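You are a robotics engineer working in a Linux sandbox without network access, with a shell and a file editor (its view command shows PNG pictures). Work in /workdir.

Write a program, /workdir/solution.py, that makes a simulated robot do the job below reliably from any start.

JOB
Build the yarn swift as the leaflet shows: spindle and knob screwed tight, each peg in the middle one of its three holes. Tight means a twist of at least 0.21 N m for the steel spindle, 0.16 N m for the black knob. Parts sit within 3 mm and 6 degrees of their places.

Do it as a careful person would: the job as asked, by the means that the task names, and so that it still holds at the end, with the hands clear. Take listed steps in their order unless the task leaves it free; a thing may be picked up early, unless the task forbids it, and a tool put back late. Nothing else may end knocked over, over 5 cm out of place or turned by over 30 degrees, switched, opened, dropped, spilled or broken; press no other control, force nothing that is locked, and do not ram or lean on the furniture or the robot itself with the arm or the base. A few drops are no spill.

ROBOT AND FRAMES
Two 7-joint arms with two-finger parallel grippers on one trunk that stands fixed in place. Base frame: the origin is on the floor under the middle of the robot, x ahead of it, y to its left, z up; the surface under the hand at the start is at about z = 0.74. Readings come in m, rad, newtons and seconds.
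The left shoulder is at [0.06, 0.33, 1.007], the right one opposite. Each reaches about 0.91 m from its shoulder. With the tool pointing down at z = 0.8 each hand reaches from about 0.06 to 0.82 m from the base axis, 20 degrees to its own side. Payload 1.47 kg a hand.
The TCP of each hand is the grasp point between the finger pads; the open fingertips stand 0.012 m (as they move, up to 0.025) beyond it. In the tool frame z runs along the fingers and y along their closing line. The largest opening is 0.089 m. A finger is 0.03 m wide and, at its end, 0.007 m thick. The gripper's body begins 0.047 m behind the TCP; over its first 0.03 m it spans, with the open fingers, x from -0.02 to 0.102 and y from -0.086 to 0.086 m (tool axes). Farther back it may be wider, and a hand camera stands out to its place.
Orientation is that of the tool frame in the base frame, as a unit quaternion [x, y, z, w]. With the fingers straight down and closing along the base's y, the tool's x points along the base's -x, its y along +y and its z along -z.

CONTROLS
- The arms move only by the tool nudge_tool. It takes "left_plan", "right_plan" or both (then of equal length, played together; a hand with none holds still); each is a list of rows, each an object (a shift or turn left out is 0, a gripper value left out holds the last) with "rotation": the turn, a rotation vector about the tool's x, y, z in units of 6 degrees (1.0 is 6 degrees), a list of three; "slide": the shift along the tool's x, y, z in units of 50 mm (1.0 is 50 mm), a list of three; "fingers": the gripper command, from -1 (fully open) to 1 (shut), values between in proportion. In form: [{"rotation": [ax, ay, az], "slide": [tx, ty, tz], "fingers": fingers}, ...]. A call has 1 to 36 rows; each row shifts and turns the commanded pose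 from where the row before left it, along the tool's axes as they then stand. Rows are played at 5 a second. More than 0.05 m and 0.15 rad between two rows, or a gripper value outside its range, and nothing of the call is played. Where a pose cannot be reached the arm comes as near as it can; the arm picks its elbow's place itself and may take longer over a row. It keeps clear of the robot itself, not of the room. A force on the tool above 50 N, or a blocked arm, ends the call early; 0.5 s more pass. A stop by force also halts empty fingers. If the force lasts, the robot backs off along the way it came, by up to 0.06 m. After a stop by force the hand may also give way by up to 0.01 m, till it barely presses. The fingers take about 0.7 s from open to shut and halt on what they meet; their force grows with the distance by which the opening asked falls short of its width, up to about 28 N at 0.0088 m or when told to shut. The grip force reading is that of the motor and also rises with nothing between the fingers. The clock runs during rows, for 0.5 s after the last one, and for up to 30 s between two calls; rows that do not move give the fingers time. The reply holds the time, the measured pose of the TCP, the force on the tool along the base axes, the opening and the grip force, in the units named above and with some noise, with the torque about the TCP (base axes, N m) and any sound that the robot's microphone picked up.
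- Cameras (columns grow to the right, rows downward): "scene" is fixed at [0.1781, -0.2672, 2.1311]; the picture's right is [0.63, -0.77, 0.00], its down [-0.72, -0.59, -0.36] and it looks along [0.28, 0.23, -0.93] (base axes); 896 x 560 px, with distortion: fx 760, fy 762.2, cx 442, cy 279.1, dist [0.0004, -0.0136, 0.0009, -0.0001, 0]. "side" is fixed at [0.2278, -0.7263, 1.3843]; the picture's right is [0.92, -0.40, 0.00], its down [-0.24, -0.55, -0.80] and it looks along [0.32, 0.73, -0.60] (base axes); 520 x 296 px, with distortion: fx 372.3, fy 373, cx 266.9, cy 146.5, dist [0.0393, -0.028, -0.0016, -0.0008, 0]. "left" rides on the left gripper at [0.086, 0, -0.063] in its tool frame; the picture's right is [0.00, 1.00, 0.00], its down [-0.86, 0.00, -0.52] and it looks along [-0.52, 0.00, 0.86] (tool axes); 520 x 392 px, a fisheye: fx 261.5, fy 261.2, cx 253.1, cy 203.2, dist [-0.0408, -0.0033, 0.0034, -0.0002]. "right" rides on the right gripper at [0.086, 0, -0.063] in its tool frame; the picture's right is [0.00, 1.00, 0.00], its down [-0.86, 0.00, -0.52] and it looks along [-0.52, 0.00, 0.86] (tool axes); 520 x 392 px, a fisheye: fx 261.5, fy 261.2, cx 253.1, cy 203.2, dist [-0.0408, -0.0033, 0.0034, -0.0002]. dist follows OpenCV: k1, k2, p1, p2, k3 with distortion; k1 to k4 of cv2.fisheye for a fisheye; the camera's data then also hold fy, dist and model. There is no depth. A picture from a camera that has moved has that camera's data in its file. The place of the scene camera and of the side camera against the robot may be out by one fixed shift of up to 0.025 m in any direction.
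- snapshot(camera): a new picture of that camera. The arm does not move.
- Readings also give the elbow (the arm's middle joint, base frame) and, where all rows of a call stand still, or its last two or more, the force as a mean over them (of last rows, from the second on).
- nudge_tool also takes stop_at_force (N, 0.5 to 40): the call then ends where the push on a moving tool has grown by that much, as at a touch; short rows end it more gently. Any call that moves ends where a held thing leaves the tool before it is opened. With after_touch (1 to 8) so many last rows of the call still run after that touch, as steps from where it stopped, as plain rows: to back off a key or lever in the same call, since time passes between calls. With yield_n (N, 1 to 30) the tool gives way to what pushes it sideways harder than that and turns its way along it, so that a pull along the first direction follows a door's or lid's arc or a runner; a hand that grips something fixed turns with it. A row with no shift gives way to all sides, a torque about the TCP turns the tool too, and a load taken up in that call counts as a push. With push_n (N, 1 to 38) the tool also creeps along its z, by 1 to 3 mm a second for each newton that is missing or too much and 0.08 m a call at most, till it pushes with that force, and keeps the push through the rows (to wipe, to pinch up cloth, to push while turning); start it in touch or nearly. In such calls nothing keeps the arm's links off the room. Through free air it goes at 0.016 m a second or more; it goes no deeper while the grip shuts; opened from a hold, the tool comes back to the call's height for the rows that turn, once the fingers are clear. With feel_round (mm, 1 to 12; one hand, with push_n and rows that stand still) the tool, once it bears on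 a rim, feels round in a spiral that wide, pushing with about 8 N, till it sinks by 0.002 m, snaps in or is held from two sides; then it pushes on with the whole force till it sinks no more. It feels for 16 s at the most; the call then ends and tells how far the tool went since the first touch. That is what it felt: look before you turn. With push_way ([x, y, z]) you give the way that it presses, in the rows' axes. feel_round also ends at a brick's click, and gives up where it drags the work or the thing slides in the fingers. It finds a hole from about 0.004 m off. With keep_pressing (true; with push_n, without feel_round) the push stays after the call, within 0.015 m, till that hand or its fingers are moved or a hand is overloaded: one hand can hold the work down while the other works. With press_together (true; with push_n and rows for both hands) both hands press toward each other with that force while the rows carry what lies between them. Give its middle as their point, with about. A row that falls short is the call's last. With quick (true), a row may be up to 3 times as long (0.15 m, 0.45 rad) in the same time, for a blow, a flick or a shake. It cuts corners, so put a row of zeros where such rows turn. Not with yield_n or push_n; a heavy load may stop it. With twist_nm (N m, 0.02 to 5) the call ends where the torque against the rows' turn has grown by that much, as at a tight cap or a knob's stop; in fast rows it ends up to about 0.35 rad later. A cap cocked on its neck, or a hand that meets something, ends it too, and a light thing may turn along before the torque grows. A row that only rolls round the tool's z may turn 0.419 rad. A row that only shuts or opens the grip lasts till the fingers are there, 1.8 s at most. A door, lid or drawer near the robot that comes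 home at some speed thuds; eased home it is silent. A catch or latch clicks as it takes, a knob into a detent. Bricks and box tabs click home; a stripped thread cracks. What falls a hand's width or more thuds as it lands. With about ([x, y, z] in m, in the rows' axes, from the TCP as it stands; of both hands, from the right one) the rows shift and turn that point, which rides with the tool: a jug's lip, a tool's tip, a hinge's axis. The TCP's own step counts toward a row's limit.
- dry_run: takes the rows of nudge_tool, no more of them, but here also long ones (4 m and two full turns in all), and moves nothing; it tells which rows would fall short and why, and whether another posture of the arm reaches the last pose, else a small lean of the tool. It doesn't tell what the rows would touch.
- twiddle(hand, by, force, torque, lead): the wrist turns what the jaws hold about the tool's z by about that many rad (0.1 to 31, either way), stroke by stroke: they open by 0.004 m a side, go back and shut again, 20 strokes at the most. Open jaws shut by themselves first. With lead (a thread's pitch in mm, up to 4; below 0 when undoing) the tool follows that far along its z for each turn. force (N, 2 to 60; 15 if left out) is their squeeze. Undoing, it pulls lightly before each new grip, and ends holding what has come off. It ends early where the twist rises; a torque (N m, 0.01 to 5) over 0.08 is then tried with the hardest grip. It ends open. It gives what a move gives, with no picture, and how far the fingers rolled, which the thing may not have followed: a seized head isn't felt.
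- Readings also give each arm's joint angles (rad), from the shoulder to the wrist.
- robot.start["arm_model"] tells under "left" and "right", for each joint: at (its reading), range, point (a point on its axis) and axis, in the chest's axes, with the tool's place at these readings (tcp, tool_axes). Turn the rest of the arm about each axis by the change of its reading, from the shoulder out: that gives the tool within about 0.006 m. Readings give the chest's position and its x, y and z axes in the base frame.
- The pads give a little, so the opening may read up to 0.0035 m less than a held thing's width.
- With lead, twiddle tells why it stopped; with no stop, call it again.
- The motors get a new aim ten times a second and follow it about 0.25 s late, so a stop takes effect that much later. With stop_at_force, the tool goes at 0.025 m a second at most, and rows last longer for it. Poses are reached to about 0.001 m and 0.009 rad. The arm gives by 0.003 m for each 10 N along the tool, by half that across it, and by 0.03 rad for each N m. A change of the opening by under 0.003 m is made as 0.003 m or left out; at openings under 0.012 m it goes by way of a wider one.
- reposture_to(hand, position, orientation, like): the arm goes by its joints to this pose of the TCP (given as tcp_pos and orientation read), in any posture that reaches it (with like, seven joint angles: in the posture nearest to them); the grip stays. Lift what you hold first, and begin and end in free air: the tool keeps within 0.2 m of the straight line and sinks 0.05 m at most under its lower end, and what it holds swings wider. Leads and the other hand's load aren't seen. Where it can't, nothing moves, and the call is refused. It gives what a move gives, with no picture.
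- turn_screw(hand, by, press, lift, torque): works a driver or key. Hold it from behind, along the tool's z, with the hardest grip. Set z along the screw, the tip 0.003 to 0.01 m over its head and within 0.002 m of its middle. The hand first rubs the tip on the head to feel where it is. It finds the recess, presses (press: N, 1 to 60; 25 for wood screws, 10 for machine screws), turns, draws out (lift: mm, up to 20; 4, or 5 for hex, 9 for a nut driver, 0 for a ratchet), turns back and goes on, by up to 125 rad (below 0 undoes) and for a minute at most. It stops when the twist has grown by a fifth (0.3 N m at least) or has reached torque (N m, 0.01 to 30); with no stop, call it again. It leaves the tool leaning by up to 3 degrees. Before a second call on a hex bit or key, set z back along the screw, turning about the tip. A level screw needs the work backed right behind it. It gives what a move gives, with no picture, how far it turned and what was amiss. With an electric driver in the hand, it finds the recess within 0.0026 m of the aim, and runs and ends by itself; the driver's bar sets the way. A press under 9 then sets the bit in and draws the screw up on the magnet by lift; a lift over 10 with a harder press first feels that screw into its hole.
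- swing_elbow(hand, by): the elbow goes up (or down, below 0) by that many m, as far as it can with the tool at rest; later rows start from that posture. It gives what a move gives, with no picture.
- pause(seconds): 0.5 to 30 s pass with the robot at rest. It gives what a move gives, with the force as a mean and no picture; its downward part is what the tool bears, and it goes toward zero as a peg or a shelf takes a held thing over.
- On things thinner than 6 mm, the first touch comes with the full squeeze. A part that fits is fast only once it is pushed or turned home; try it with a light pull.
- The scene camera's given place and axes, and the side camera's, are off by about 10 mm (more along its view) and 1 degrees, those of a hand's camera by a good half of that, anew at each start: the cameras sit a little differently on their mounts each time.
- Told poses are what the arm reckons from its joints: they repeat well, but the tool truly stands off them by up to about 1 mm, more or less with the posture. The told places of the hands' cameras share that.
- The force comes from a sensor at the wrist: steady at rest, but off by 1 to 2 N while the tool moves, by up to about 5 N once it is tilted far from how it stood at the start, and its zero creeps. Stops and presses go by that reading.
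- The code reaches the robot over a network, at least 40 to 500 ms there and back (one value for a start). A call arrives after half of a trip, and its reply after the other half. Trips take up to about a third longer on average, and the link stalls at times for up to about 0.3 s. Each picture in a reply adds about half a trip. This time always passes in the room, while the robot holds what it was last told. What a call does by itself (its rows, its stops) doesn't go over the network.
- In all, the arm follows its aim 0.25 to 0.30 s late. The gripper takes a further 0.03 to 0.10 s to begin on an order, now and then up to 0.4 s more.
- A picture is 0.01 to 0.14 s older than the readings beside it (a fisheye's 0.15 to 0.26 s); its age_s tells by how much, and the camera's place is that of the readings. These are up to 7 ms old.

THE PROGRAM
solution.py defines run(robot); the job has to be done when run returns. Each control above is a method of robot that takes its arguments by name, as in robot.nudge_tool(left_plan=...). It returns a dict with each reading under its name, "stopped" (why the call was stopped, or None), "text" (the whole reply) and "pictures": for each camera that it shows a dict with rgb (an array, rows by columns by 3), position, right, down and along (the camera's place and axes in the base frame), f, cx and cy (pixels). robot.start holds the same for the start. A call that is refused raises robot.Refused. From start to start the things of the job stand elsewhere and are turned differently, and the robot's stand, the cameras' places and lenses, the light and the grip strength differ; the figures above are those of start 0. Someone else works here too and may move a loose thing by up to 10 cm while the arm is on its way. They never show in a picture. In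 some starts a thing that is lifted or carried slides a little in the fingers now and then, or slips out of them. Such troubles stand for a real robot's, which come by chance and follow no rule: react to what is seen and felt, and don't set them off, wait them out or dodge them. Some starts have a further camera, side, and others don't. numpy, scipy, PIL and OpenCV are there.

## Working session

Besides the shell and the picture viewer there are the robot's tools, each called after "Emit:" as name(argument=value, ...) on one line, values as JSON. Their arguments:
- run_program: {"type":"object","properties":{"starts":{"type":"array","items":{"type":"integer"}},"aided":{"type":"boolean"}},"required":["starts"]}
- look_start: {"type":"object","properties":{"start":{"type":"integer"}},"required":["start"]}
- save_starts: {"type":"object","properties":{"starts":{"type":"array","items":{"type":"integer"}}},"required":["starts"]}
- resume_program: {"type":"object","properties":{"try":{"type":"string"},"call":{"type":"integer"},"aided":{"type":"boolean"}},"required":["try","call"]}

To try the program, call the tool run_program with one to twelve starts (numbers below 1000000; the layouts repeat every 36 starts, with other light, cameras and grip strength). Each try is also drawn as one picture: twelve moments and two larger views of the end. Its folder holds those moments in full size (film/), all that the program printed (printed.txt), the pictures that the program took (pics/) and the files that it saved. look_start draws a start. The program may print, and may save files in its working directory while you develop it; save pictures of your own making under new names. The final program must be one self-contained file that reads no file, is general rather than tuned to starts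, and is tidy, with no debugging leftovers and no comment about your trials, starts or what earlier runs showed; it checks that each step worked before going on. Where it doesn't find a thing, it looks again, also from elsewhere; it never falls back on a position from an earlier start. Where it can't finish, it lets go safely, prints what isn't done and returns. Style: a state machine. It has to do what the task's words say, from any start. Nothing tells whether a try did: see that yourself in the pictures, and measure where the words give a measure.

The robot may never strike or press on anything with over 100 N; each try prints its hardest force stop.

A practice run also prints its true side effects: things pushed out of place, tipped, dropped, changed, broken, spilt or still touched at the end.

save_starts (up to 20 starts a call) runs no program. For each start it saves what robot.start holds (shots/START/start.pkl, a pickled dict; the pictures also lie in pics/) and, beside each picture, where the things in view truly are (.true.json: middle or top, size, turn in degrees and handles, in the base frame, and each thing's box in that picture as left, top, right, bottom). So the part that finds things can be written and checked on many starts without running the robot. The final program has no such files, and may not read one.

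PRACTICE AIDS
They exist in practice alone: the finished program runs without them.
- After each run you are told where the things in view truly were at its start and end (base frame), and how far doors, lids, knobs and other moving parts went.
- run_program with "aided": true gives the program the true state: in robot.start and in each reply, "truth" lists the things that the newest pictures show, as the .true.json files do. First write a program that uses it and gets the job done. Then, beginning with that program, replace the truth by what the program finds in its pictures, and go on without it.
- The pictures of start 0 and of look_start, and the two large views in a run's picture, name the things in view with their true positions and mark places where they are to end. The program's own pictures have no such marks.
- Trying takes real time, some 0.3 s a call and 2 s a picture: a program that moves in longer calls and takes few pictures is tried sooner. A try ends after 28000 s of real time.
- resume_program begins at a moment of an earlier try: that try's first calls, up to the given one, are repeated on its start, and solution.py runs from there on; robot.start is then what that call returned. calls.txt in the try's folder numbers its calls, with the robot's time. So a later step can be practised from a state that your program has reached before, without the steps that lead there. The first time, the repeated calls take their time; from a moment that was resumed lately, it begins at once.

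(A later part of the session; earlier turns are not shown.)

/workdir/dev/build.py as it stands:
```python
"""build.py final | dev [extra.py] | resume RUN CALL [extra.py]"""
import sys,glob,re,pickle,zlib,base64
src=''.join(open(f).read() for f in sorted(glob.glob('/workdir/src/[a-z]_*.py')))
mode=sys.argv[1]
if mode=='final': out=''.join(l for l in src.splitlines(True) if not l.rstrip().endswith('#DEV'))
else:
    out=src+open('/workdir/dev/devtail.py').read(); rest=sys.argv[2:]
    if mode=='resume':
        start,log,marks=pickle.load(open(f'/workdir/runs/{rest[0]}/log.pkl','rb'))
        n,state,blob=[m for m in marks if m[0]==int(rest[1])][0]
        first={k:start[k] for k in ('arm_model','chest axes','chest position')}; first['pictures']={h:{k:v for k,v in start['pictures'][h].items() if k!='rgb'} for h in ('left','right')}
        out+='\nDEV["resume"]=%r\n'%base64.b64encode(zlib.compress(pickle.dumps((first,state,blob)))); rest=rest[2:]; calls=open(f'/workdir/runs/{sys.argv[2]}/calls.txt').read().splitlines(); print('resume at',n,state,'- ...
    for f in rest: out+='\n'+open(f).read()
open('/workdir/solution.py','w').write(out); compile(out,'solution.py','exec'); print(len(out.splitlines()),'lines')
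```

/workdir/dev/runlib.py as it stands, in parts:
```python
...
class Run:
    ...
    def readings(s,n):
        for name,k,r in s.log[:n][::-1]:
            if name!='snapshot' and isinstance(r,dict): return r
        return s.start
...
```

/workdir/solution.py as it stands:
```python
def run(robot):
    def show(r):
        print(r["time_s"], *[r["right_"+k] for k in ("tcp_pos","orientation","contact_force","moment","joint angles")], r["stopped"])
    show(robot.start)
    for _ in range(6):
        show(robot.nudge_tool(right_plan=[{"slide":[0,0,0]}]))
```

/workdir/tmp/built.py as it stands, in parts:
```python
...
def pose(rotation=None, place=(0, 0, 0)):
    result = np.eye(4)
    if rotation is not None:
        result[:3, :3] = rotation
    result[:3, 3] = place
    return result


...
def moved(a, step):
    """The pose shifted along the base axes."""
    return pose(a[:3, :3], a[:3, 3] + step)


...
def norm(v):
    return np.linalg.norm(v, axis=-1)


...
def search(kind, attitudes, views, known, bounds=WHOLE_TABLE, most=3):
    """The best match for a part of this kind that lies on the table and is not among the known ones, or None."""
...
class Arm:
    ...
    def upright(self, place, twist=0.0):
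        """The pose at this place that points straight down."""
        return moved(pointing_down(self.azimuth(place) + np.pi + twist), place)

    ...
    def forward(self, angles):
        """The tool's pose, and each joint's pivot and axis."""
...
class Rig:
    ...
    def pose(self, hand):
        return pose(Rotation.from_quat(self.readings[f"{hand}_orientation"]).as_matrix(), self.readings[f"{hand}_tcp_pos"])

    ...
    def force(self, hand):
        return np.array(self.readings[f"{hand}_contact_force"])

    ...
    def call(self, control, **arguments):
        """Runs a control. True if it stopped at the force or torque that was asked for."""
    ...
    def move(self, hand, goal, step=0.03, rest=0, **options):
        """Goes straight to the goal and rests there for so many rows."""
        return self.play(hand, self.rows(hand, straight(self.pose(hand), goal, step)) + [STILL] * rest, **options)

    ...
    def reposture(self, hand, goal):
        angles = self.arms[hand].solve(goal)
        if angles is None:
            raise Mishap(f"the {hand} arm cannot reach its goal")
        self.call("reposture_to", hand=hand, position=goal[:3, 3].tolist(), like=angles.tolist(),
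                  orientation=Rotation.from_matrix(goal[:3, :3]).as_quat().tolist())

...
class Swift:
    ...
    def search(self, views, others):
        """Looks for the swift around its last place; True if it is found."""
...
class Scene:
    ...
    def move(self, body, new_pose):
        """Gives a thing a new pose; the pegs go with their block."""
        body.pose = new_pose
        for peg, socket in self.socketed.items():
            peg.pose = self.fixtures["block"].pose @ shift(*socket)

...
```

Emit:
resume_program(try="049_start129", call=197)

```text
start 129: the program ran to its end; ended at 505 s after 6 calls; force stops 0; side effects: sw ring1 is still touched; picture: runs/055_start129/film.png
truly, at the start (base frame, m): beech foot middle [0.612, -0.075, 0.753], turned -51.0 degrees; walnut foot middle [0.66, -0.236, 0.753], turned 165.0 degrees; beech arm middle [0.415, 0.182, 0.749], turned 61.0 degrees; walnut arm middle [0.413, -0.172, 0.749], turned -109.0 degrees; wooden spacer middle [0.639, -0.317, 0.753], turned -176.0 degrees; brass bearing ring middle [0.533, -0.376, 0.744], turned 112.0 degrees; brass bearing ring middle [0.841, -0.354, 0.744], turned -41.0 degrees; wooden peg middle [0.597, 0.191, 0.798], turned 59.0 degrees; wooden peg middle [0.571, 0.148, 0.798], turned 59.0 degrees; wooden peg middle [0.64, 0.165, 0.798], turned 59.0 degrees; wooden peg middle [0.614, 0.123, 0.798], turned 59.0 degrees; steel spindle middle [0.761, 0.253, 0.751], turned 151.0 degrees; black knob middle [0.575, -0.316, 0.75], turned 15.0 degrees; starched round mat middle [0.625, 0.52, 0.788], turned -79.0 degrees; drying stand middle [0.625, 0.52, 0.763], turned 90.0 degrees
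truly, at the end (base frame, m): beech foot middle [0.49, -0.079, 0.753], turned 44.0 degrees; walnut foot middle [0.49, -0.079, 0.753], turned 135.0 degrees; beech arm middle [0.49, -0.079, 0.825], turned 89.0 degrees; walnut arm middle [0.489, -0.079, 0.825], turned -1.0 degrees; wooden spacer middle [0.49, -0.078, 0.795], turned -147.0 degrees; brass bearing ring middle [0.491, -0.078, 0.875], turned -36.0 degrees; wooden peg middle [0.597, 0.191, 0.798], turned 59.0 degrees; wooden peg middle [0.571, 0.148, 0.798], turned 59.0 degrees; wooden peg middle [0.64, 0.165, 0.798], turned 59.0 degrees; wooden peg middle [0.614, 0.123, 0.798], turned 59.0 degrees; steel spindle middle [0.49, -0.079, 0.799], turned 34.0 degrees; black knob middle [0.575, -0.316, 0.75], turned 15.0 degrees; peg block middle [0.627, 0.144, 0.753], turned -121.0 degrees; starched round mat middle [0.625, 0.52, 0.788], turned -79.0 degrees; drying stand middle [0.625, 0.52, 0.763], turned 90.0 degrees; leaflet middle [0.889, -0.07, 0.873], turned -90.0 degrees
499.2 [0.4835, -0.0835, 0.9008] [0.921, 0.237, 0.298, -0.077] [-0.4, 0.3, 0.7] [-0.05, 0.01, -0.01] [0.618, -0.061, -0.159, 2.621, -0.377, -0.049, 0.335] None
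500.2 [0.4837, -0.083, 0.9006] [0.921, 0.237, 0.298, -0.077] [-0.3, 0.0, 0.6] [-0.03, 0.0, 0.0] [0.613, -0.059, -0.154, 2.62, -0.386, -0.049, 0.344] None
501.2 [0.4834, -0.0828, 0.9006] [0.921, 0.237, 0.298, -0.077] [-0.3, 0.3, 0.5] [-0.06, 0.0, -0.03] [0.613, -0.059, -0.154, 2.62, -0.386, -0.049, 0.344] None
502.2 [0.4834, -0.0828, 0.9006] [0.921, 0.237, 0.298, -0.077] [-0.4, 0.1, 0.5] [-0.03, -0.01, -0.01] [0.613, -0.059, -0.154, 2.62, -0.386, -0.049, 0.344] None
503.2 [0.4834, -0.0828, 0.9006] [0.921, 0.237, 0.298, -0.077] [-0.3, 0.0, 0.5] [-0.03, -0.01, -0.01] [0.613, -0.059, -0.154, 2.62, -0.386, -0.049, 0.344] None
504.2 [0.4834, -0.0828, 0.9006] [0.921, 0.237, 0.298, -0.077] [-0.4, 0.2, 0.3] [-0.05, -0.02, -0.02] [0.613, -0.059, -0.154, 2.62, -0.386, -0.049, 0.344] None
505.2 [0.4834, -0.0828, 0.9006] [0.921, 0.237, 0.298, -0.077] [-0.4, 0.2, 0.5] [-0.06, -0.02, -0.02] [0.613, -0.059, -0.154, 2.62, -0.386, -0.049, 0.344] None
```

Emit:
resume_program(try="049_start129", call=198)

```text
start 129: the program ran to its end; ended at 507 s after 6 calls; force stops 0; side effects: sw ring1 is still touched; sw ring1 does not stay where it was left; picture: runs/056_start129/film.png
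truly, at the start (base frame, m): beech foot middle [0.612, -0.075, 0.753], turned -51.0 degrees; walnut foot middle [0.66, -0.236, 0.753], turned 165.0 degrees; beech arm middle [0.415, 0.182, 0.749], turned 61.0 degrees; walnut arm middle [0.413, -0.172, 0.749], turned -109.0 degrees; wooden spacer middle [0.639, -0.317, 0.753], turned -176.0 degrees; brass bearing ring middle [0.533, -0.376, 0.744], turned 112.0 degrees; brass bearing ring middle [0.841, -0.354, 0.744], turned -41.0 degrees; wooden peg middle [0.597, 0.191, 0.798], turned 59.0 degrees; wooden peg middle [0.571, 0.148, 0.798], turned 59.0 degrees; wooden peg middle [0.64, 0.165, 0.798], turned 59.0 degrees; wooden peg middle [0.614, 0.123, 0.798], turned 59.0 degrees; steel spindle middle [0.761, 0.253, 0.751], turned 151.0 degrees; black knob middle [0.575, -0.316, 0.75], turned 15.0 degrees; starched round mat middle [0.625, 0.52, 0.788], turned -79.0 degrees; drying stand middle [0.625, 0.52, 0.763], turned 90.0 degrees
truly, at the end (base frame, m): beech foot middle [0.47, -0.042, 0.753], turned 52.0 degrees; walnut foot middle [0.47, -0.042, 0.753], turned 143.0 degrees; beech arm middle [0.47, -0.041, 0.825], turned 88.0 degrees; walnut arm middle [0.47, -0.042, 0.825], turned -2.0 degrees; wooden spacer middle [0.47, -0.041, 0.795], turned -141.0 degrees; brass bearing ring middle [0.481, -0.08, 0.88], turned -40.0 degrees; wooden peg middle [0.597, 0.191, 0.798], turned 59.0 degrees; wooden peg middle [0.571, 0.148, 0.798], turned 59.0 degrees; wooden peg middle [0.64, 0.165, 0.798], turned 59.0 degrees; wooden peg middle [0.614, 0.123, 0.798], turned 59.0 degrees; steel spindle middle [0.47, -0.042, 0.799], turned 42.0 degrees; black knob middle [0.575, -0.316, 0.75], turned 15.0 degrees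; peg block middle [0.627, 0.144, 0.753], turned -121.0 degrees; starched round mat middle [0.625, 0.52, 0.788], turned -79.0 degrees; drying stand middle [0.625, 0.52, 0.763], turned 90.0 degrees; leaflet middle [0.889, -0.07, 0.873], turned -90.0 degrees
500.7 [0.4862, -0.083, 0.8939] [0.921, 0.232, 0.305, -0.075] [1.9, -1.6, 3.4] [0.06, 0.27, 0.14] [0.463, -0.019, -0.066, 2.587, -0.721, -0.08, 0.641] None
501.7 [0.4839, -0.0825, 0.8918] [0.921, 0.234, 0.303, -0.074] [-1.0, -0.6, 0.6] [0.03, -0.13, 0.01] [0.459, -0.019, -0.063, 2.588, -0.74, -0.079, 0.656] None
502.7 [0.4804, -0.081, 0.8872] [0.922, 0.236, 0.298, -0.073] [-4.3, 0.7, -2.4] [0.0, -0.44, -0.14] [0.461, -0.016, -0.059, 2.594, -0.742, -0.079, 0.656] None
503.7 [0.4801, -0.0809, 0.8882] [0.921, 0.238, 0.299, -0.073] [-4.4, 1.7, -2.8] [-0.1, -0.41, -0.17] [0.457, -0.019, -0.058, 2.594, -0.757, -0.079, 0.668] None
504.7 [0.4801, -0.0814, 0.8903] [0.92, 0.238, 0.301, -0.072] [-5.2, 2.7, -0.6] [-0.29, -0.4, -0.28] [0.45, -0.024, -0.056, 2.592, -0.789, -0.077, 0.693] None
505.7 [0.4906, -0.0927, 0.9085] [0.918, 0.221, 0.321, -0.07] [4.3, -5.6, 9.1] [0.24, 0.54, 0.39] [0.421, -0.056, -0.065, 2.581, -0.848, -0.077, 0.75] None
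506.7 [0.4846, -0.0826, 0.8932] [0.92, 0.234, 0.304, -0.074] [-0.7, 0.2, 2.2] [-0.12, 0.0, -0.06] [0.461, -0.023, -0.065, 2.588, -0.731, -0.08, 0.646] None
```

Emit:
resume_program(try="049_start129", call=200)

```text
start 129: the program ran to its end; ended at 510 s after 6 calls; force stops 0; side effects: sw ring1 is still touched; picture: runs/057_start129/film.png
truly, at the start (base frame, m): beech foot middle [0.612, -0.075, 0.753], turned -51.0 degrees; walnut foot middle [0.66, -0.236, 0.753], turned 165.0 degrees; beech arm middle [0.415, 0.182, 0.749], turned 61.0 degrees; walnut arm middle [0.413, -0.172, 0.749], turned -109.0 degrees; wooden spacer middle [0.639, -0.317, 0.753], turned -176.0 degrees; brass bearing ring middle [0.533, -0.376, 0.744], turned 112.0 degrees; brass bearing ring middle [0.841, -0.354, 0.744], turned -41.0 degrees; wooden peg middle [0.597, 0.191, 0.798], turned 59.0 degrees; wooden peg middle [0.571, 0.148, 0.798], turned 59.0 degrees; wooden peg middle [0.64, 0.165, 0.798], turned 59.0 degrees; wooden peg middle [0.614, 0.123, 0.798], turned 59.0 degrees; steel spindle middle [0.761, 0.253, 0.751], turned 151.0 degrees; black knob middle [0.575, -0.316, 0.75], turned 15.0 degrees; starched round mat middle [0.625, 0.52, 0.788], turned -79.0 degrees; drying stand middle [0.625, 0.52, 0.763], turned 90.0 degrees
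truly, at the end (base frame, m): beech foot middle [0.471, -0.032, 0.753], turned 49.0 degrees; walnut foot middle [0.471, -0.032, 0.753], turned 140.0 degrees; beech arm middle [0.471, -0.032, 0.825], turned 64.0 degrees; walnut arm middle [0.471, -0.032, 0.825], turned -26.0 degrees; wooden spacer middle [0.472, -0.032, 0.795], turned -149.0 degrees; brass bearing ring middle [0.544, -0.106, 0.928], turned -44.0 degrees; wooden peg middle [0.597, 0.191, 0.798], turned 59.0 degrees; wooden peg middle [0.571, 0.148, 0.798], turned 59.0 degrees; wooden peg middle [0.64, 0.165, 0.798], turned 59.0 degrees; wooden peg middle [0.614, 0.123, 0.798], turned 59.0 degrees; steel spindle middle [0.471, -0.032, 0.799], turned 32.0 degrees; black knob middle [0.575, -0.316, 0.75], turned 15.0 degrees; peg block middle [0.627, 0.144, 0.753], turned -121.0 degrees; starched round mat middle [0.625, 0.52, 0.788], turned -79.0 degrees; drying stand middle [0.625, 0.52, 0.763], turned 90.0 degrees; leaflet middle [0.889, -0.07, 0.873], turned -90.0 degrees
503.5 [0.4894, -0.0869, 0.8989] [0.921, 0.23, 0.306, -0.076] [4.1, -3.2, 4.9] [0.11, 0.53, 0.25] [0.508, -0.037, -0.094, 2.604, -0.553, -0.079, 0.49] None
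504.5 [0.4957, -0.0903, 0.9066] [0.919, 0.224, 0.316, -0.076] [9.5, -6.4, 11.5] [0.19, 1.17, 0.53] [0.494, -0.044, -0.096, 2.595, -0.574, -0.082, 0.506] None
506.0 [0.5465, -0.1337, 0.9638] [0.905, 0.169, 0.382, -0.078] [22.8, -11.2, 20.0] [0.25, 2.66, 1.26] [0.387, -0.087, -0.113, 2.543, -0.567, -0.133, 0.496] stopped in row 1 (right hand): the arm was blocked; the commanded pose is now the measured one
506.9 [0.5425, -0.1178, 0.9539] [0.91, 0.178, 0.367, -0.077] [6.3, -2.8, 3.6] [0.1, 0.59, 0.34] [0.457, -0.07, -0.143, 2.538, -0.513, -0.108, 0.456] None
507.9 [0.544, -0.1203, 0.9553] [0.91, 0.174, 0.367, -0.079] [8.5, -5.9, 6.6] [0.19, 0.97, 0.56] [0.501, -0.073, -0.183, 2.539, -0.476, -0.105, 0.429] None
508.9 [0.5404, -0.1174, 0.9524] [0.911, 0.177, 0.364, -0.08] [3.9, -3.0, 3.2] [0.11, 0.41, 0.24] [0.522, -0.073, -0.194, 2.545, -0.464, -0.105, 0.419] None
510.2 [0.5384, -0.1162, 0.9509] [0.912, 0.177, 0.361, -0.083] [2.6, -1.8, 1.2] [0.1, 0.21, 0.15] [0.578, -0.075, -0.239, 2.55, -0.421, -0.101, 0.382] None
```

```bash
cd /workdir && python3 dev/build.py final >/dev/null && sed -i 's/        self.mounts = {hand: told_mount(robot.start\["pictures"\].*/        pass/' solution.py && python3 - <<'E'
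src=open('/workdir/solution.py').read()
src=src[:src.rindex('def run(robot):')]+'''
def run(robot):
    rig=Rig(robot); h="right"; arm=rig.arms[h]; out=open("scan.txt","w")
    def sv(q):
        T,p,a=arm.forward(np.array(q)); J=np.vstack([np.cross(a,T[:3,3]-p).T,0.3*a.T]); return np.linalg.svd(J)[1][-1]
    rig.reposture("left", rig.arms["left"].upright(PARK))
    for q5 in (-0.7, 0.0, 0.7):
      for q6 in (0.05,-0.02,-0.08,-0.15,-0.25):
        fresh=True
        for q2 in (-0.2,-0.12,-0.06,-0.02,0.02,0.06,0.12):
            q=[0.5,q2,-0.06,2.58,q5,q6,-q5]; T=arm.forward(np.array(q))[0]
            es=[]; msg=""
            try:
                if fresh:
                    rig.call("reposture_to",hand=h,position=T[:3,3].tolist(),like=q,orientation=Rotation.from_matrix(T[:3,:3]).as_quat().tolist()); fresh=False
                rig.move(h,T,0.02,rest=2)
                for k in range(2):
                    G=moved(T,[0,0,-0.002*k]); rig.move(h,G,0.02,rest=5); es.append(norm((rig.pose(h)-G)[:3,3])*1000)
            except Mishap as m: msg=str(m)[:70]; fresh=True
            a=np.array(rig.readings[h+"_joint angles"])
            print("q5 %4.1f q6 %5.2f q2 %5.2f z %.2f plan %2.0f act %2.0f"%(q5,q6,q2,T[2,3],sv(q)*1000,sv(a)*1000),a[[1,2,4,5]].round(2),np.round(es,1),"F %.1f"%norm(rig.force(h)),msg,file=out,flush=True)
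            if es and max(es)>6:
                rig.move(h,moved(rig.pose(h),0.08*UP)); fresh=True
'''
open('/workdir/solution.py','w').write(src)
E
```

```text
(no output)
```

Emit:
resume_program(try="049_start129", call=2)

```text
start 129: the program ran to its end; ended at 617 s after 331 calls; force stops 0; side effects: none; picture: runs/058_start129/film.png
truly, at the start (base frame, m): beech foot middle [0.612, -0.075, 0.753], turned -51.0 degrees; walnut foot middle [0.66, -0.236, 0.753], turned 165.0 degrees; beech arm middle [0.415, 0.182, 0.749], turned 61.0 degrees; walnut arm middle [0.413, -0.172, 0.749], turned -109.0 degrees; wooden spacer middle [0.639, -0.317, 0.753], turned -176.0 degrees; brass bearing ring middle [0.533, -0.376, 0.744], turned 112.0 degrees; brass bearing ring middle [0.841, -0.354, 0.744], turned -41.0 degrees; wooden peg middle [0.597, 0.191, 0.798], turned 59.0 degrees; wooden peg middle [0.571, 0.148, 0.798], turned 59.0 degrees; wooden peg middle [0.64, 0.165, 0.798], turned 59.0 degrees; wooden peg middle [0.614, 0.123, 0.798], turned 59.0 degrees; steel spindle middle [0.761, 0.253, 0.751], turned 151.0 degrees; black knob middle [0.575, -0.316, 0.75], turned 15.0 degrees; starched round mat middle [0.625, 0.52, 0.788], turned -79.0 degrees; drying stand middle [0.625, 0.52, 0.763], turned 90.0 degrees
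truly, at the end (base frame, m): beech foot middle [0.612, -0.075, 0.753], turned -51.0 degrees; walnut foot middle [0.66, -0.236, 0.753], turned 165.0 degrees; beech arm middle [0.415, 0.182, 0.749], turned 61.0 degrees; walnut arm middle [0.413, -0.172, 0.749], turned -109.0 degrees; wooden spacer middle [0.639, -0.317, 0.753], turned -176.0 degrees; brass bearing ring middle [0.533, -0.376, 0.744], turned 112.0 degrees; brass bearing ring middle [0.841, -0.354, 0.744], turned -41.0 degrees; wooden peg middle [0.597, 0.191, 0.798], turned 59.0 degrees; wooden peg middle [0.571, 0.148, 0.798], turned 59.0 degrees; wooden peg middle [0.64, 0.165, 0.798], turned 59.0 degrees; wooden peg middle [0.614, 0.123, 0.798], turned 59.0 degrees; steel spindle middle [0.761, 0.253, 0.751], turned 151.0 degrees; black knob middle [0.575, -0.316, 0.75], turned 15.0 degrees; starched round mat middle [0.625, 0.52, 0.788], turned -79.0 degrees; leaflet middle [0.889, -0.07, 0.873], turned -90.0 degrees; peg block middle [0.627, 0.144, 0.753], turned -121.0 degrees
```

```bash
cd /workdir && cat $(ls -d runs/*_start129 | tail -1)/scan.txt | awk '{print}' | cut -c1-150 | tr -s ' '
```

```text
q5 -0.7 q6 0.05 q2 -0.20 z 0.96 plan 32 act 30 [-0.2 -0.01 -0.68 0.04] [0.3 0.2] F 0.4 
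q5 -0.7 q6 0.05 q2 -0.12 z 0.92 plan 27 act 24 [-0.11 0.01 -0.73 0.03] [0.8 0.6] F 0.2 
q5 -0.7 q6 0.05 q2 -0.06 z 0.89 plan 25 act 24 [-0.05 0.01 -0.76 0.05] [0.7 0.5] F 0.2 
q5 -0.7 q6 0.05 q2 -0.02 z 0.87 plan 25 act 24 [-0.01 0. -0.68 0.05] [0.3 0.2] F 0.4 
q5 -0.7 q6 0.05 q2 0.02 z 0.86 plan 24 act 24 [ 0.03 0. -0.74 0.05] [0.9 0.4] F 0.4 
q5 -0.7 q6 0.05 q2 0.06 z 0.84 plan 25 act 24 [ 0.07 -0.02 -0.78 0.04] [1.1 1. ] F 0.2 
q5 -0.7 q6 0.05 q2 0.12 z 0.81 plan 26 act 27 [ 0.13 -0.01 -0.75 0.06] [1. 0.6] F 0.4 
q5 -0.7 q6 -0.02 q2 -0.20 z 0.98 plan 25 act 25 [-0.2 -0.03 -0.64 -0.03] [0.6 0.5] F 0.3 
q5 -0.7 q6 -0.02 q2 -0.12 z 0.94 plan 20 act 17 [-0.11 0.04 -0.72 -0.04] [0.6 0.8] F 0.2 
q5 -0.7 q6 -0.02 q2 -0.06 z 0.91 plan 17 act 15 [-0.05 0.01 -0.66 -0.03] [0.2 1. ] F 0.3 
q5 -0.7 q6 -0.02 q2 -0.02 z 0.89 plan 16 act 15 [-0.01 0.02 -0.66 -0.02] [0.6 0.8] F 0.3 
q5 -0.7 q6 -0.02 q2 0.02 z 0.87 plan 16 act 17 [ 0.03 0.02 -0.74 -0.01] [1. 0.8] F 0.1 
q5 -0.7 q6 -0.02 q2 0.06 z 0.85 plan 16 act 17 [ 0.07 0.02 -0.75 -0.01] [0.5 0.6] F 0.3 
q5 -0.7 q6 -0.02 q2 0.12 z 0.82 plan 19 act 18 [ 0.13 -0.03 -0.83 -0.03] [0.4 0.5] F 0.3 
q5 -0.7 q6 -0.08 q2 -0.20 z 0.99 plan 21 act 20 [-0.19 0. -0.69 -0.09] [0.7 0.8] F 0.4 
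q5 -0.7 q6 -0.08 q2 -0.12 z 0.95 plan 15 act 13 [-0.12 -0.03 -0.66 -0.09] [0.1 1. ] F 0.2 
q5 -0.7 q6 -0.08 q2 -0.06 z 0.92 plan 11 act 9 [-0.05 0. -0.71 -0.09] [0.4 0.4] F 0.3 
q5 -0.7 q6 -0.08 q2 -0.02 z 0.90 plan 9 act 9 [-0.01 0.02 -0.71 -0.08] [0.4 0.5] F 0.3 
q5 -0.7 q6 -0.08 q2 0.02 z 0.88 plan 9 act 8 [ 0.03 0.01 -0.76 -0.09] [0.2 0.2] F 0.3 
q5 -0.7 q6 -0.08 q2 0.06 z 0.86 plan 10 act 10 [ 0.07 0.03 -0.75 -0.09] [0.2 0.9] F 0.3 
q5 -0.7 q6 -0.08 q2 0.12 z 0.83 plan 14 act 15 [ 0.13 -0.03 -0.82 -0.07] [0.5 0.6] F 0.3 
q5 -0.7 q6 -0.15 q2 -0.20 z 1.00 plan 18 act 17 [-0.2 -0.05 -0.7 -0.16] [0.6 0.8] F 0.1 
q5 -0.7 q6 -0.15 q2 -0.12 z 0.96 plan 11 act 10 [-0.11 -0.09 -0.68 -0.15] [0.6 1.1] F 0.5 
q5 -0.7 q6 -0.15 q2 -0.06 z 0.93 plan 5 act 5 [-0.05 0.06 -0.69 -0.16] [1.1 0.6] F 0.2 
q5 -0.7 q6 -0.15 q2 -0.02 z 0.91 plan 2 act 2 [-0.02 0.08 -0.68 -0.16] [0.5 1. ] F 0.1 
q5 -0.7 q6 -0.15 q2 0.02 z 0.89 plan 2 act 4 [ 0.02 -0.04 -0.56 -0.17] [0.8 0.5] F 0.2 
q5 -0.7 q6 -0.15 q2 0.06 z 0.87 plan 5 act 6 [ 0.06 -0.06 -0.55 -0.15] [0.4 1. ] F 0.2 
q5 -0.7 q6 -0.15 q2 0.12 z 0.84 plan 11 act 13 [ 0.12 -0.03 -0.55 -0.16] [0.8 0.3] F 0.0 
q5 -0.7 q6 -0.25 q2 -0.20 z 1.02 plan 19 act 20 [-0.2 -0.1 -0.62 -0.25] [0.9 0.6] F 0.3 
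q5 -0.7 q6 -0.25 q2 -0.12 z 0.98 plan 14 act 14 [-0.12 -0.08 -0.61 -0.25] [1.1 0.5] F 0.4 
q5 -0.7 q6 -0.25 q2 -0.06 z 0.95 plan 11 act 12 [-0.06 -0.1 -0.65 -0.26] [0.5 0.7] F 0.4 
q5 -0.7 q6 -0.25 q2 -0.02 z 0.93 plan 11 act 11 [-0.02 -0.09 -0.64 -0.26] [0.8 0.5] F 0.2 
q5 -0.7 q6 -0.25 q2 0.02 z 0.91 plan 11 act 13 [ 0.02 -0.11 -0.6 -0.26] [0.4 1. ] F 0.6 
q5 -0.7 q6 -0.25 q2 0.06 z 0.89 plan 12 act 14 [ 0.07 -0.1 -0.66 -0.26] [0.7 0.7] F 0.4 
q5 -0.7 q6 -0.25 q2 0.12 z 0.86 plan 15 act 17 [ 0.13 -0.1 -0.68 -0.26] [0.3 0.7] F 0.5 
q5 0.0 q6 0.05 q2 -0.20 z 0.97 plan 37 act 37 [-0.2 -0.09 -0.03 0.06] [0.2 1.1] F 0.3 
q5 0.0 q6 0.05 q2 -0.12 z 0.93 plan 30 act 27 [-0.12 -0.1 0. 0.03] [0.6 0.3] F 0.5 
q5 0.0 q6 0.05 q2 -0.06 z 0.90 plan 26 act 25 [-0.05 -0.08 -0.02 0.05] [0.1 0.4] F 0.5 
q5 0.0 q6 0.05 q2 -0.02 z 0.88 plan 24 act 23 [-0.01 -0.08 -0.04 0.04] [0.2 0.3] F 0.1 
q5 0.0 q6 0.05 q2 0.02 z 0.86 plan 24 act 23 [ 0.03 -0.07 0.03 0.04] [0.6 0.6] F 0.4 
q5 0.0 q6 0.05 q2 0.06 z 0.84 plan 25 act 25 [ 0.07 -0.07 0.02 0.04] [0.2 0.3] F 0.4 
q5 0.0 q6 0.05 q2 0.12 z 0.82 plan 29 act 28 [ 0.13 -0.06 0.02 0.04] [0.3 0.6] F 0.5 
q5 0.0 q6 -0.02 q2 -0.20 z 0.99 plan 31 act 30 [-0.2 -0.07 -0.04 -0.03] [0.8 1. ] F 0.4 
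q5 0.0 q6 -0.02 q2 -0.12 z 0.95 plan 23 act 22 [-0.12 -0.08 -0.06 -0.02] [1.1 1.1] F 0.2 
q5 0.0 q6 -0.02 q2 -0.06 z 0.92 plan 17 act 16 [-0.06 -0.1 -0. -0.03] [0.6 0.8] F 0.4 
q5 0.0 q6 -0.02 q2 -0.02 z 0.90 plan 15 act 15 [-0.01 -0.1 0.09 -0.02] [1. 0.6] F 0.3 
q5 0.0 q6 -0.02 q2 0.02 z 0.88 plan 15 act 15 [ 0.03 -0.11 0.02 -0.02] [0.7 0.9] F 0.3 
q5 0.0 q6 -0.02 q2 0.06 z 0.86 plan 16 act 15 [ 0.07 -0.06 0.09 -0.03] [0.6 0.5] F 0.3 
q5 0.0 q6 -0.02 q2 0.12 z 0.83 plan 21 act 21 [ 0.13 -0.1 0.03 -0.03] [0.8 0.4] F 0.4 
q5 0.0 q6 -0.08 q2 -0.20 z 1.00 plan 27 act 25 [-0.19 -0.02 0.04 -0.09] [0.8 0.4] F 0.4 
q5 0.0 q6 -0.08 q2 -0.12 z 0.96 plan 18 act 17 [-0.12 -0.11 0.1 -0.09] [0.7 0.4] F 0.2 
q5 0.0 q6 -0.08 q2 -0.06 z 0.93 plan 11 act 9 [-0.05 0.03 -0.03 -0.09] [0.8 1. ] F 0.3 
q5 0.0 q6 -0.08 q2 -0.02 z 0.91 plan 8 act 7 [-0.01 -0.01 0.11 -0.08] [0.8 0.9] F 0.3 
q5 0.0 q6 -0.08 q2 0.02 z 0.89 plan 7 act 7 [ 0.03 -0.09 -0.05 -0.09] [0.8 0.7] F 0.3 
q5 0.0 q6 -0.08 q2 0.06 z 0.87 plan 10 act 10 [ 0.07 -0.03 -0.02 -0.11] [0.6 0.8] F 0.4 
q5 0.0 q6 -0.08 q2 0.12 z 0.84 plan 17 act 18 [ 0.13 -0.09 -0.04 -0.09] [0.6 0.7] F 0.2 
q5 0.0 q6 -0.15 q2 -0.20 z 1.02 plan 25 act 24 [-0.2 -0.1 0.01 -0.15] [1.1 0.9] F 0.5 
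q5 0.0 q6 -0.15 q2 -0.12 z 0.98 plan 15 act 14 [-0.11 -0.05 0.02 -0.16] [0.4 0.7] F 0.3 
q5 0.0 q6 -0.15 q2 -0.06 z 0.95 plan 8 act 7 [-0.05 -0.04 0.01 -0.15] [0.8 0.8] F 0.2 
q5 0.0 q6 -0.15 q2 -0.02 z 0.92 plan 3 act 3 [-0.01 -0.08 -0.01 -0.16] [0.4 0.5] F 0.3 
q5 0.0 q6 -0.15 q2 0.02 z 0.90 plan 3 act 6 [ 0.03 -0.11 0.03 -0.17] [0.4 0.9] F 0.2 
q5 0.0 q6 -0.15 q2 0.06 z 0.88 plan 8 act 9 [ 0.06 0.02 -0.03 -0.15] [1.2 0.9] F 0.2 
q5 0.0 q6 -0.15 q2 0.12 z 0.85 plan 16 act 17 [ 0.13 -0.02 -0. -0.15] [0.7 0.5] F 0.4 
q5 0.0 q6 -0.25 q2 -0.20 z 1.04 plan 26 act 25 [-0.19 -0.06 -0.03 -0.26] [0.2 0.1] F 0.5 
q5 0.0 q6 -0.25 q2 -0.12 z 1.00 plan 18 act 19 [-0.11 -0.07 -0.04 -0.26] [0.8 0.2] F 0.3 
q5 0.0 q6 -0.25 q2 -0.06 z 0.97 plan 15 act 14 [-0.06 -0.01 0.05 -0.25] [1.1 0.9] F 0.4 
q5 0.0 q6 -0.25 q2 -0.02 z 0.95 plan 14 act 15 [-0.02 -0.04 -0.07 -0.26] [0.3 0.8] F 0.4 
q5 0.0 q6 -0.25 q2 0.02 z 0.93 plan 14 act 16 [ 0.03 -0.04 0.12 -0.26] [0.8 1. ] F 0.5 
q5 0.0 q6 -0.25 q2 0.06 z 0.90 plan 17 act 17 [ 0.06 -0.05 0.07 -0.26] [0.6 0.6] F 0.6 
q5 0.0 q6 -0.25 q2 0.12 z 0.87 plan 22 act 23 [ 0.13 -0.05 0.05 -0.26] [0.8 0.9] F 0.5 
q5 0.7 q6 0.05 q2 -0.20 z 0.96 plan 31 act 30 [-0.19 -0.07 0.71 0.04] [0.5 1.2] F 0.4 
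q5 0.7 q6 0.05 q2 -0.12 z 0.92 plan 27 act 25 [-0.11 -0.08 0.71 0.04] [1. 0.1] F 0.5 
q5 0.7 q6 0.05 q2 -0.06 z 0.89 plan 25 act 23 [-0.05 -0.08 0.7 0.04] [0.9 0.8] F 0.9 
q5 0.7 q6 0.05 q2 -0.02 z 0.87 plan 24 act 23 [-0.01 -0.08 0.77 0.04] [0.6 0.6] F 0.4 
q5 0.7 q6 0.05 q2 0.02 z 0.86 plan 24 act 24 [ 0.03 -0.08 0.75 0.05] [0.9 0.7] F 0.7 
q5 0.7 q6 0.05 q2 0.06 z 0.84 plan 24 act 24 [ 0.07 -0.07 0.73 0.05] [0.8 0.6] F 0.8 
q5 0.7 q6 0.05 q2 0.12 z 0.81 plan 26 act 26 [ 0.13 -0.03 0.78 0.05] [0.2 0.2] F 0.9 
q5 0.7 q6 -0.02 q2 -0.20 z 0.97 plan 25 act 22 [-0.19 -0.05 0.74 -0.03] [0.2 1. ] F 0.8 
q5 0.7 q6 -0.02 q2 -0.12 z 0.93 plan 19 act 18 [-0.11 -0.07 0.77 -0.03] [0.8 0.8] F 1.1 
q5 0.7 q6 -0.02 q2 -0.06 z 0.91 plan 17 act 15 [-0.05 -0.05 0.68 -0.03] [0.6 0.3] F 0.8 
q5 0.7 q6 -0.02 q2 -0.02 z 0.89 plan 15 act 16 [-0.01 -0.04 0.79 -0.02] [0.3 0.7] F 0.7 
q5 0.7 q6 -0.02 q2 0.02 z 0.87 plan 15 act 15 [ 0.03 -0.02 0.75 -0.02] [0.5 0.7] F 0.7 
q5 0.7 q6 -0.02 q2 0.06 z 0.85 plan 16 act 17 [ 0.07 -0. 0.79 -0.02] [0.6 0.7] F 1.0 
q5 0.7 q6 -0.02 q2 0.12 z 0.82 plan 18 act 18 [ 0.13 -0.02 0.73 -0.03] [1.2 0.6] F 0.9 
q5 0.7 q6 -0.08 q2 -0.20 z 0.99 plan 20 act 20 [-0.2 -0.08 0.73 -0.08] [0.4 0.1] F 1.0 
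q5 0.7 q6 -0.08 q2 -0.12 z 0.95 plan 14 act 13 [-0.12 -0.07 0.73 -0.09] [0.5 1. ] F 0.9 
q5 0.7 q6 -0.08 q2 -0.06 z 0.92 plan 10 act 10 [-0.06 -0.03 0.68 -0.08] [0.9 1. ] F 0.8 
q5 0.7 q6 -0.08 q2 -0.02 z 0.90 plan 9 act 9 [-0.01 -0.06 0.73 -0.07] [0.5 1. ] F 0.9 
q5 0.7 q6 -0.08 q2 0.02 z 0.88 plan 8 act 8 [ 0.03 -0.03 0.78 -0.09] [0.1 0.6] F 0.8 
q5 0.7 q6 -0.08 q2 0.06 z 0.86 plan 9 act 10 [ 0.07 -0.04 0.74 -0.08] [0.7 0.7] F 0.6 
q5 0.7 q6 -0.08 q2 0.12 z 0.83 plan 13 act 14 [ 0.13 -0.06 0.71 -0.08] [0.2 0.9] F 0.6 
q5 0.7 q6 -0.15 q2 -0.20 z 1.00 plan 17 act 17 [-0.19 -0.05 0.69 -0.16] [0.9 0.7] F 0.7 
q5 0.7 q6 -0.15 q2 -0.12 z 0.96 plan 11 act 11 [-0.12 -0.08 0.67 -0.14] [0.2 0.3] F 0.8 
q5 0.7 q6 -0.15 q2 -0.06 z 0.93 plan 5 act 5 [-0.05 -0.13 0.66 -0.16] [1. 0.4] F 0.9 
q5 0.7 q6 -0.15 q2 -0.02 z 0.91 plan 2 act 3 [-0.01 -0.11 0.68 -0.17] [0.6 0.4] F 0.7 
q5 0.7 q6 -0.15 q2 0.02 z 0.89 plan 2 act 2 [ 0.02 -0.08 0.65 -0.15] [0.6 0.6] F 1.2 
q5 0.7 q6 -0.15 q2 0.06 z 0.87 plan 5 act 6 [ 0.06 -0. 0.64 -0.14] [0.6 0.9] F 0.7 
q5 0.7 q6 -0.15 q2 0.12 z 0.84 plan 11 act 12 [ 0.13 -0.14 0.67 -0.15] [0.6 1.1] F 0.7 
q5 0.7 q6 -0.25 q2 -0.20 z 1.02 plan 19 act 19 [-0.2 -0.1 0.69 -0.26] [0.9 0.2] F 0.6 
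q5 0.7 q6 -0.25 q2 -0.12 z 0.98 plan 14 act 14 [-0.12 -0.07 0.69 -0.25] [0.8 0.5] F 0.6 
q5 0.7 q6 -0.25 q2 -0.06 z 0.95 plan 12 act 12 [-0.06 -0.08 0.66 -0.26] [0.7 1.1] F 0.7 
q5 0.7 q6 -0.25 q2 -0.02 z 0.93 plan 11 act 14 [-0.01 -0.06 0.61 -0.27] [1.1 0.3] F 0.4 
q5 0.7 q6 -0.25 q2 0.02 z 0.91 plan 11 act 12 [ 0.02 -0.06 0.64 -0.25] [0.2 0.5] F 0.8 
q5 0.7 q6 -0.25 q2 0.06 z 0.89 plan 12 act 13 [ 0.06 -0.05 0.66 -0.25] [0.4 0.4] F 0.7 
q5 0.7 q6 -0.25 q2 0.12 z 0.86 plan 16 act 16 [ 0.12 -0.05 0.66 -0.25] [0.3 0.5] F 0.6 
```

```bash
cd /workdir && python3 - <<'E'
s=open('/workdir/solution.py').read()
s=s.replace('''    rig.reposture("left", rig.arms["left"].upright(PARK))
''','''    rig.move(h,moved(rig.pose(h),0.1*UP))
''').replace("q=[0.5,q2,-0.06,2.58","q=[-0.25,q2,-0.06,2.58").replace("for q5 in (-0.7, 0.0, 0.7):","for q5 in (-0.7, 0.0, 1.6):").replace("for q2 in (-0.2,-0.12,-0.06,-0.02,0.02,0.06,0.12):","for q2 in (-0.2,-0.12,-0.06,0.0,0.06):")
open('/workdir/solution.py','w').write(s)
E
tail -24 solution.py | head -12
```

```text
def run(robot):
    rig=Rig(robot); h="right"; arm=rig.arms[h]; out=open("scan.txt","w")
    def sv(q):
        T,p,a=arm.forward(np.array(q)); J=np.vstack([np.cross(a,T[:3,3]-p).T,0.3*a.T]); return np.linalg.svd(J)[1][-1]
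    rig.move(h,moved(rig.pose(h),0.1*UP))
    for q5 in (-0.7, 0.0, 1.6):
      for q6 in (0.05,-0.02,-0.08,-0.15,-0.25):
        fresh=True
        for q2 in (-0.2,-0.12,-0.06,0.0,0.06):
            q=[-0.25,q2,-0.06,2.58,q5,q6,-q5]; T=arm.forward(np.array(q))[0]
```

Emit:
resume_program(try="049_start129", call=197)

```text
start 129: the program ran to its end; ended at 833 s after 195 calls; force stops 0; side effects: sw ring1 is still touched; picture: runs/059_start129/film.png
truly, at the start (base frame, m): beech foot middle [0.612, -0.075, 0.753], turned -51.0 degrees; walnut foot middle [0.66, -0.236, 0.753], turned 165.0 degrees; beech arm middle [0.415, 0.182, 0.749], turned 61.0 degrees; walnut arm middle [0.413, -0.172, 0.749], turned -109.0 degrees; wooden spacer middle [0.639, -0.317, 0.753], turned -176.0 degrees; brass bearing ring middle [0.533, -0.376, 0.744], turned 112.0 degrees; brass bearing ring middle [0.841, -0.354, 0.744], turned -41.0 degrees; wooden peg middle [0.597, 0.191, 0.798], turned 59.0 degrees; wooden peg middle [0.571, 0.148, 0.798], turned 59.0 degrees; wooden peg middle [0.64, 0.165, 0.798], turned 59.0 degrees; wooden peg middle [0.614, 0.123, 0.798], turned 59.0 degrees; steel spindle middle [0.761, 0.253, 0.751], turned 151.0 degrees; black knob middle [0.575, -0.316, 0.75], turned 15.0 degrees; starched round mat middle [0.625, 0.52, 0.788], turned -79.0 degrees; drying stand middle [0.625, 0.52, 0.763], turned 90.0 degrees
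truly, at the end (base frame, m): beech foot middle [0.49, -0.079, 0.753], turned 44.0 degrees; walnut foot middle [0.49, -0.079, 0.753], turned 135.0 degrees; beech arm middle [0.49, -0.079, 0.825], turned 89.0 degrees; walnut arm middle [0.489, -0.079, 0.825], turned -1.0 degrees; wooden spacer middle [0.49, -0.078, 0.795], turned -147.0 degrees; brass bearing ring middle [0.423, -0.568, 0.801], turned -88.0 degrees; wooden peg middle [0.597, 0.191, 0.798], turned 59.0 degrees; wooden peg middle [0.571, 0.148, 0.798], turned 59.0 degrees; wooden peg middle [0.64, 0.165, 0.798], turned 59.0 degrees; wooden peg middle [0.614, 0.123, 0.798], turned 59.0 degrees; steel spindle middle [0.49, -0.079, 0.799], turned 34.0 degrees; black knob middle [0.575, -0.316, 0.75], turned 15.0 degrees; starched round mat middle [0.625, 0.52, 0.788], turned -79.0 degrees
```

```bash
cd /workdir && f=$(ls -d runs/*_start129 | tail -1)/scan.txt; wc -l $f; python3 - $f <<'E'
import sys,re
for l in open(sys.argv[1]):
    m=re.search(r'plan +(\d+) act +(\d+) (\[.*?\]) (\[.*?\]) F ([\d.]+)(.*)',l); es=[float(x) for x in m[4][1:-1].split()]
    if not es or max(es)>1.5 or float(m[5])>1.8 or m[6].strip(): print(' '.join(l.split()))
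E
```

```text
75 runs/059_start129/scan.txt
q5 -0.7 q6 -0.02 q2 0.06 z 0.85 plan 16 act 16 [ 0.07 -0.08 -0.71 -0.03] [2. 0.6] F 0.2
q5 -0.7 q6 -0.08 q2 -0.06 z 0.92 plan 11 act 9 [-0.05 -0.05 -0.76 -0.09] [5.9 2.7] F 5.1
q5 -0.7 q6 -0.08 q2 0.00 z 0.89 plan 9 act 9 [-0. -0.07 -0.78 -0.08] [2. 8.2] F 4.5
q5 0.0 q6 -0.02 q2 0.06 z 0.86 plan 16 act 15 [ 0.07 -0.09 0. -0.03] [0.5 1.8] F 1.4
q5 0.0 q6 -0.08 q2 -0.06 z 0.93 plan 11 act 10 [-0.06 -0.04 0.09 -0.08] [6.1 5.7] F 8.7
q5 0.0 q6 -0.08 q2 0.00 z 0.90 plan 7 act 12 [-0.03 0.04 0.22 -0.05] [] F 36.8 stopped in row 3 (right hand): the arm was blocked; the commanded pose
q5 0.0 q6 -0.08 q2 0.06 z 0.87 plan 10 act 8 [-0.01 0.13 0.2 -0.08] [] F 40.1 stopped (right hand): the arm was blocked; the commanded pose is now t
q5 0.0 q6 -0.15 q2 -0.20 z 1.02 plan 25 act 6 [ 0.04 0.01 0.08 -0.16] [] F 27.5 stopped (right hand): the arm was blocked; the commanded pose is now t
q5 1.6 q6 0.05 q2 -0.20 z 0.93 plan 25 act 18 [ 0.06 -0.06 -0.02 -0.26] [] F 0.4 reposture_to was refused: it found no way there; nothing moved
q5 1.6 q6 0.05 q2 -0.12 z 0.89 plan 25 act 18 [ 0.06 -0.06 -0.02 -0.26] [] F 0.4 reposture_to was refused: it found no way there; nothing moved
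q5 1.6 q6 0.05 q2 -0.06 z 0.86 plan 25 act 18 [ 0.06 -0.06 -0.02 -0.26] [] F 0.4 reposture_to was refused: it found no way there; nothing moved
q5 1.6 q6 0.05 q2 0.00 z 0.84 plan 25 act 18 [ 0.06 -0.06 -0.02 -0.26] [] F 0.4 reposture_to was refused: it found no way there; nothing moved
q5 1.6 q6 0.05 q2 0.06 z 0.81 plan 25 act 18 [ 0.06 -0.06 -0.02 -0.26] [] F 0.4 reposture_to was refused: it found no way there; nothing moved
q5 1.6 q6 -0.02 q2 -0.20 z 0.93 plan 17 act 18 [ 0.06 -0.06 -0.02 -0.26] [] F 0.4 reposture_to was refused: it found no way there; nothing moved
q5 1.6 q6 -0.02 q2 -0.12 z 0.89 plan 17 act 18 [ 0.06 -0.06 -0.02 -0.26] [] F 0.4 reposture_to was refused: it found no way there; nothing moved
q5 1.6 q6 -0.02 q2 -0.06 z 0.87 plan 17 act 18 [ 0.06 -0.06 -0.02 -0.26] [] F 0.4 reposture_to was refused: it found no way there; nothing moved
q5 1.6 q6 -0.02 q2 0.00 z 0.84 plan 17 act 18 [ 0.06 -0.06 -0.02 -0.26] [] F 0.4 reposture_to was refused: it found no way there; nothing moved
q5 1.6 q6 -0.02 q2 0.06 z 0.82 plan 17 act 18 [ 0.06 -0.06 -0.02 -0.26] [] F 0.4 reposture_to was refused: it found no way there; nothing moved
q5 1.6 q6 -0.08 q2 -0.20 z 0.93 plan 11 act 18 [ 0.06 -0.06 -0.02 -0.26] [] F 0.4 reposture_to was refused: it found no way there; nothing moved
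q5 1.6 q6 -0.08 q2 -0.12 z 0.90 plan 11 act 18 [ 0.06 -0.06 -0.02 -0.26] [] F 0.4 reposture_to was refused: it found no way there; nothing moved
q5 1.6 q6 -0.08 q2 -0.06 z 0.87 plan 11 act 18 [ 0.06 -0.06 -0.02 -0.26] [] F 0.4 reposture_to was refused: it found no way there; nothing moved
q5 1.6 q6 -0.08 q2 0.00 z 0.85 plan 11 act 18 [ 0.06 -0.06 -0.02 -0.26] [] F 0.4 reposture_to was refused: it found no way there; nothing moved
q5 1.6 q6 -0.08 q2 0.06 z 0.82 plan 11 act 18 [ 0.06 -0.06 -0.02 -0.26] [] F 0.4 reposture_to was refused: it found no way there; nothing moved
q5 1.6 q6 -0.25 q2 -0.20 z 0.95 plan 8 act 7 [-0.05 1.49 -0.22 -0.18] [] F 0.4 reposture_to was refused: it found no way there; nothing moved
q5 1.6 q6 -0.25 q2 -0.12 z 0.91 plan 8 act 7 [-0.05 1.49 -0.22 -0.18] [] F 0.4 reposture_to was refused: it found no way there; nothing moved
q5 1.6 q6 -0.25 q2 -0.06 z 0.89 plan 8 act 7 [-0.05 1.49 -0.22 -0.18] [] F 0.4 reposture_to was refused: it found no way there; nothing moved
q5 1.6 q6 -0.25 q2 0.00 z 0.86 plan 8 act 7 [-0.05 1.49 -0.22 -0.18] [] F 0.4 reposture_to was refused: it found no way there; nothing moved
q5 1.6 q6 -0.25 q2 0.06 z 0.84 plan 8 act 7 [-0.05 1.49 -0.22 -0.18] [] F 0.4 reposture_to was refused: it found no way there; nothing moved
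```

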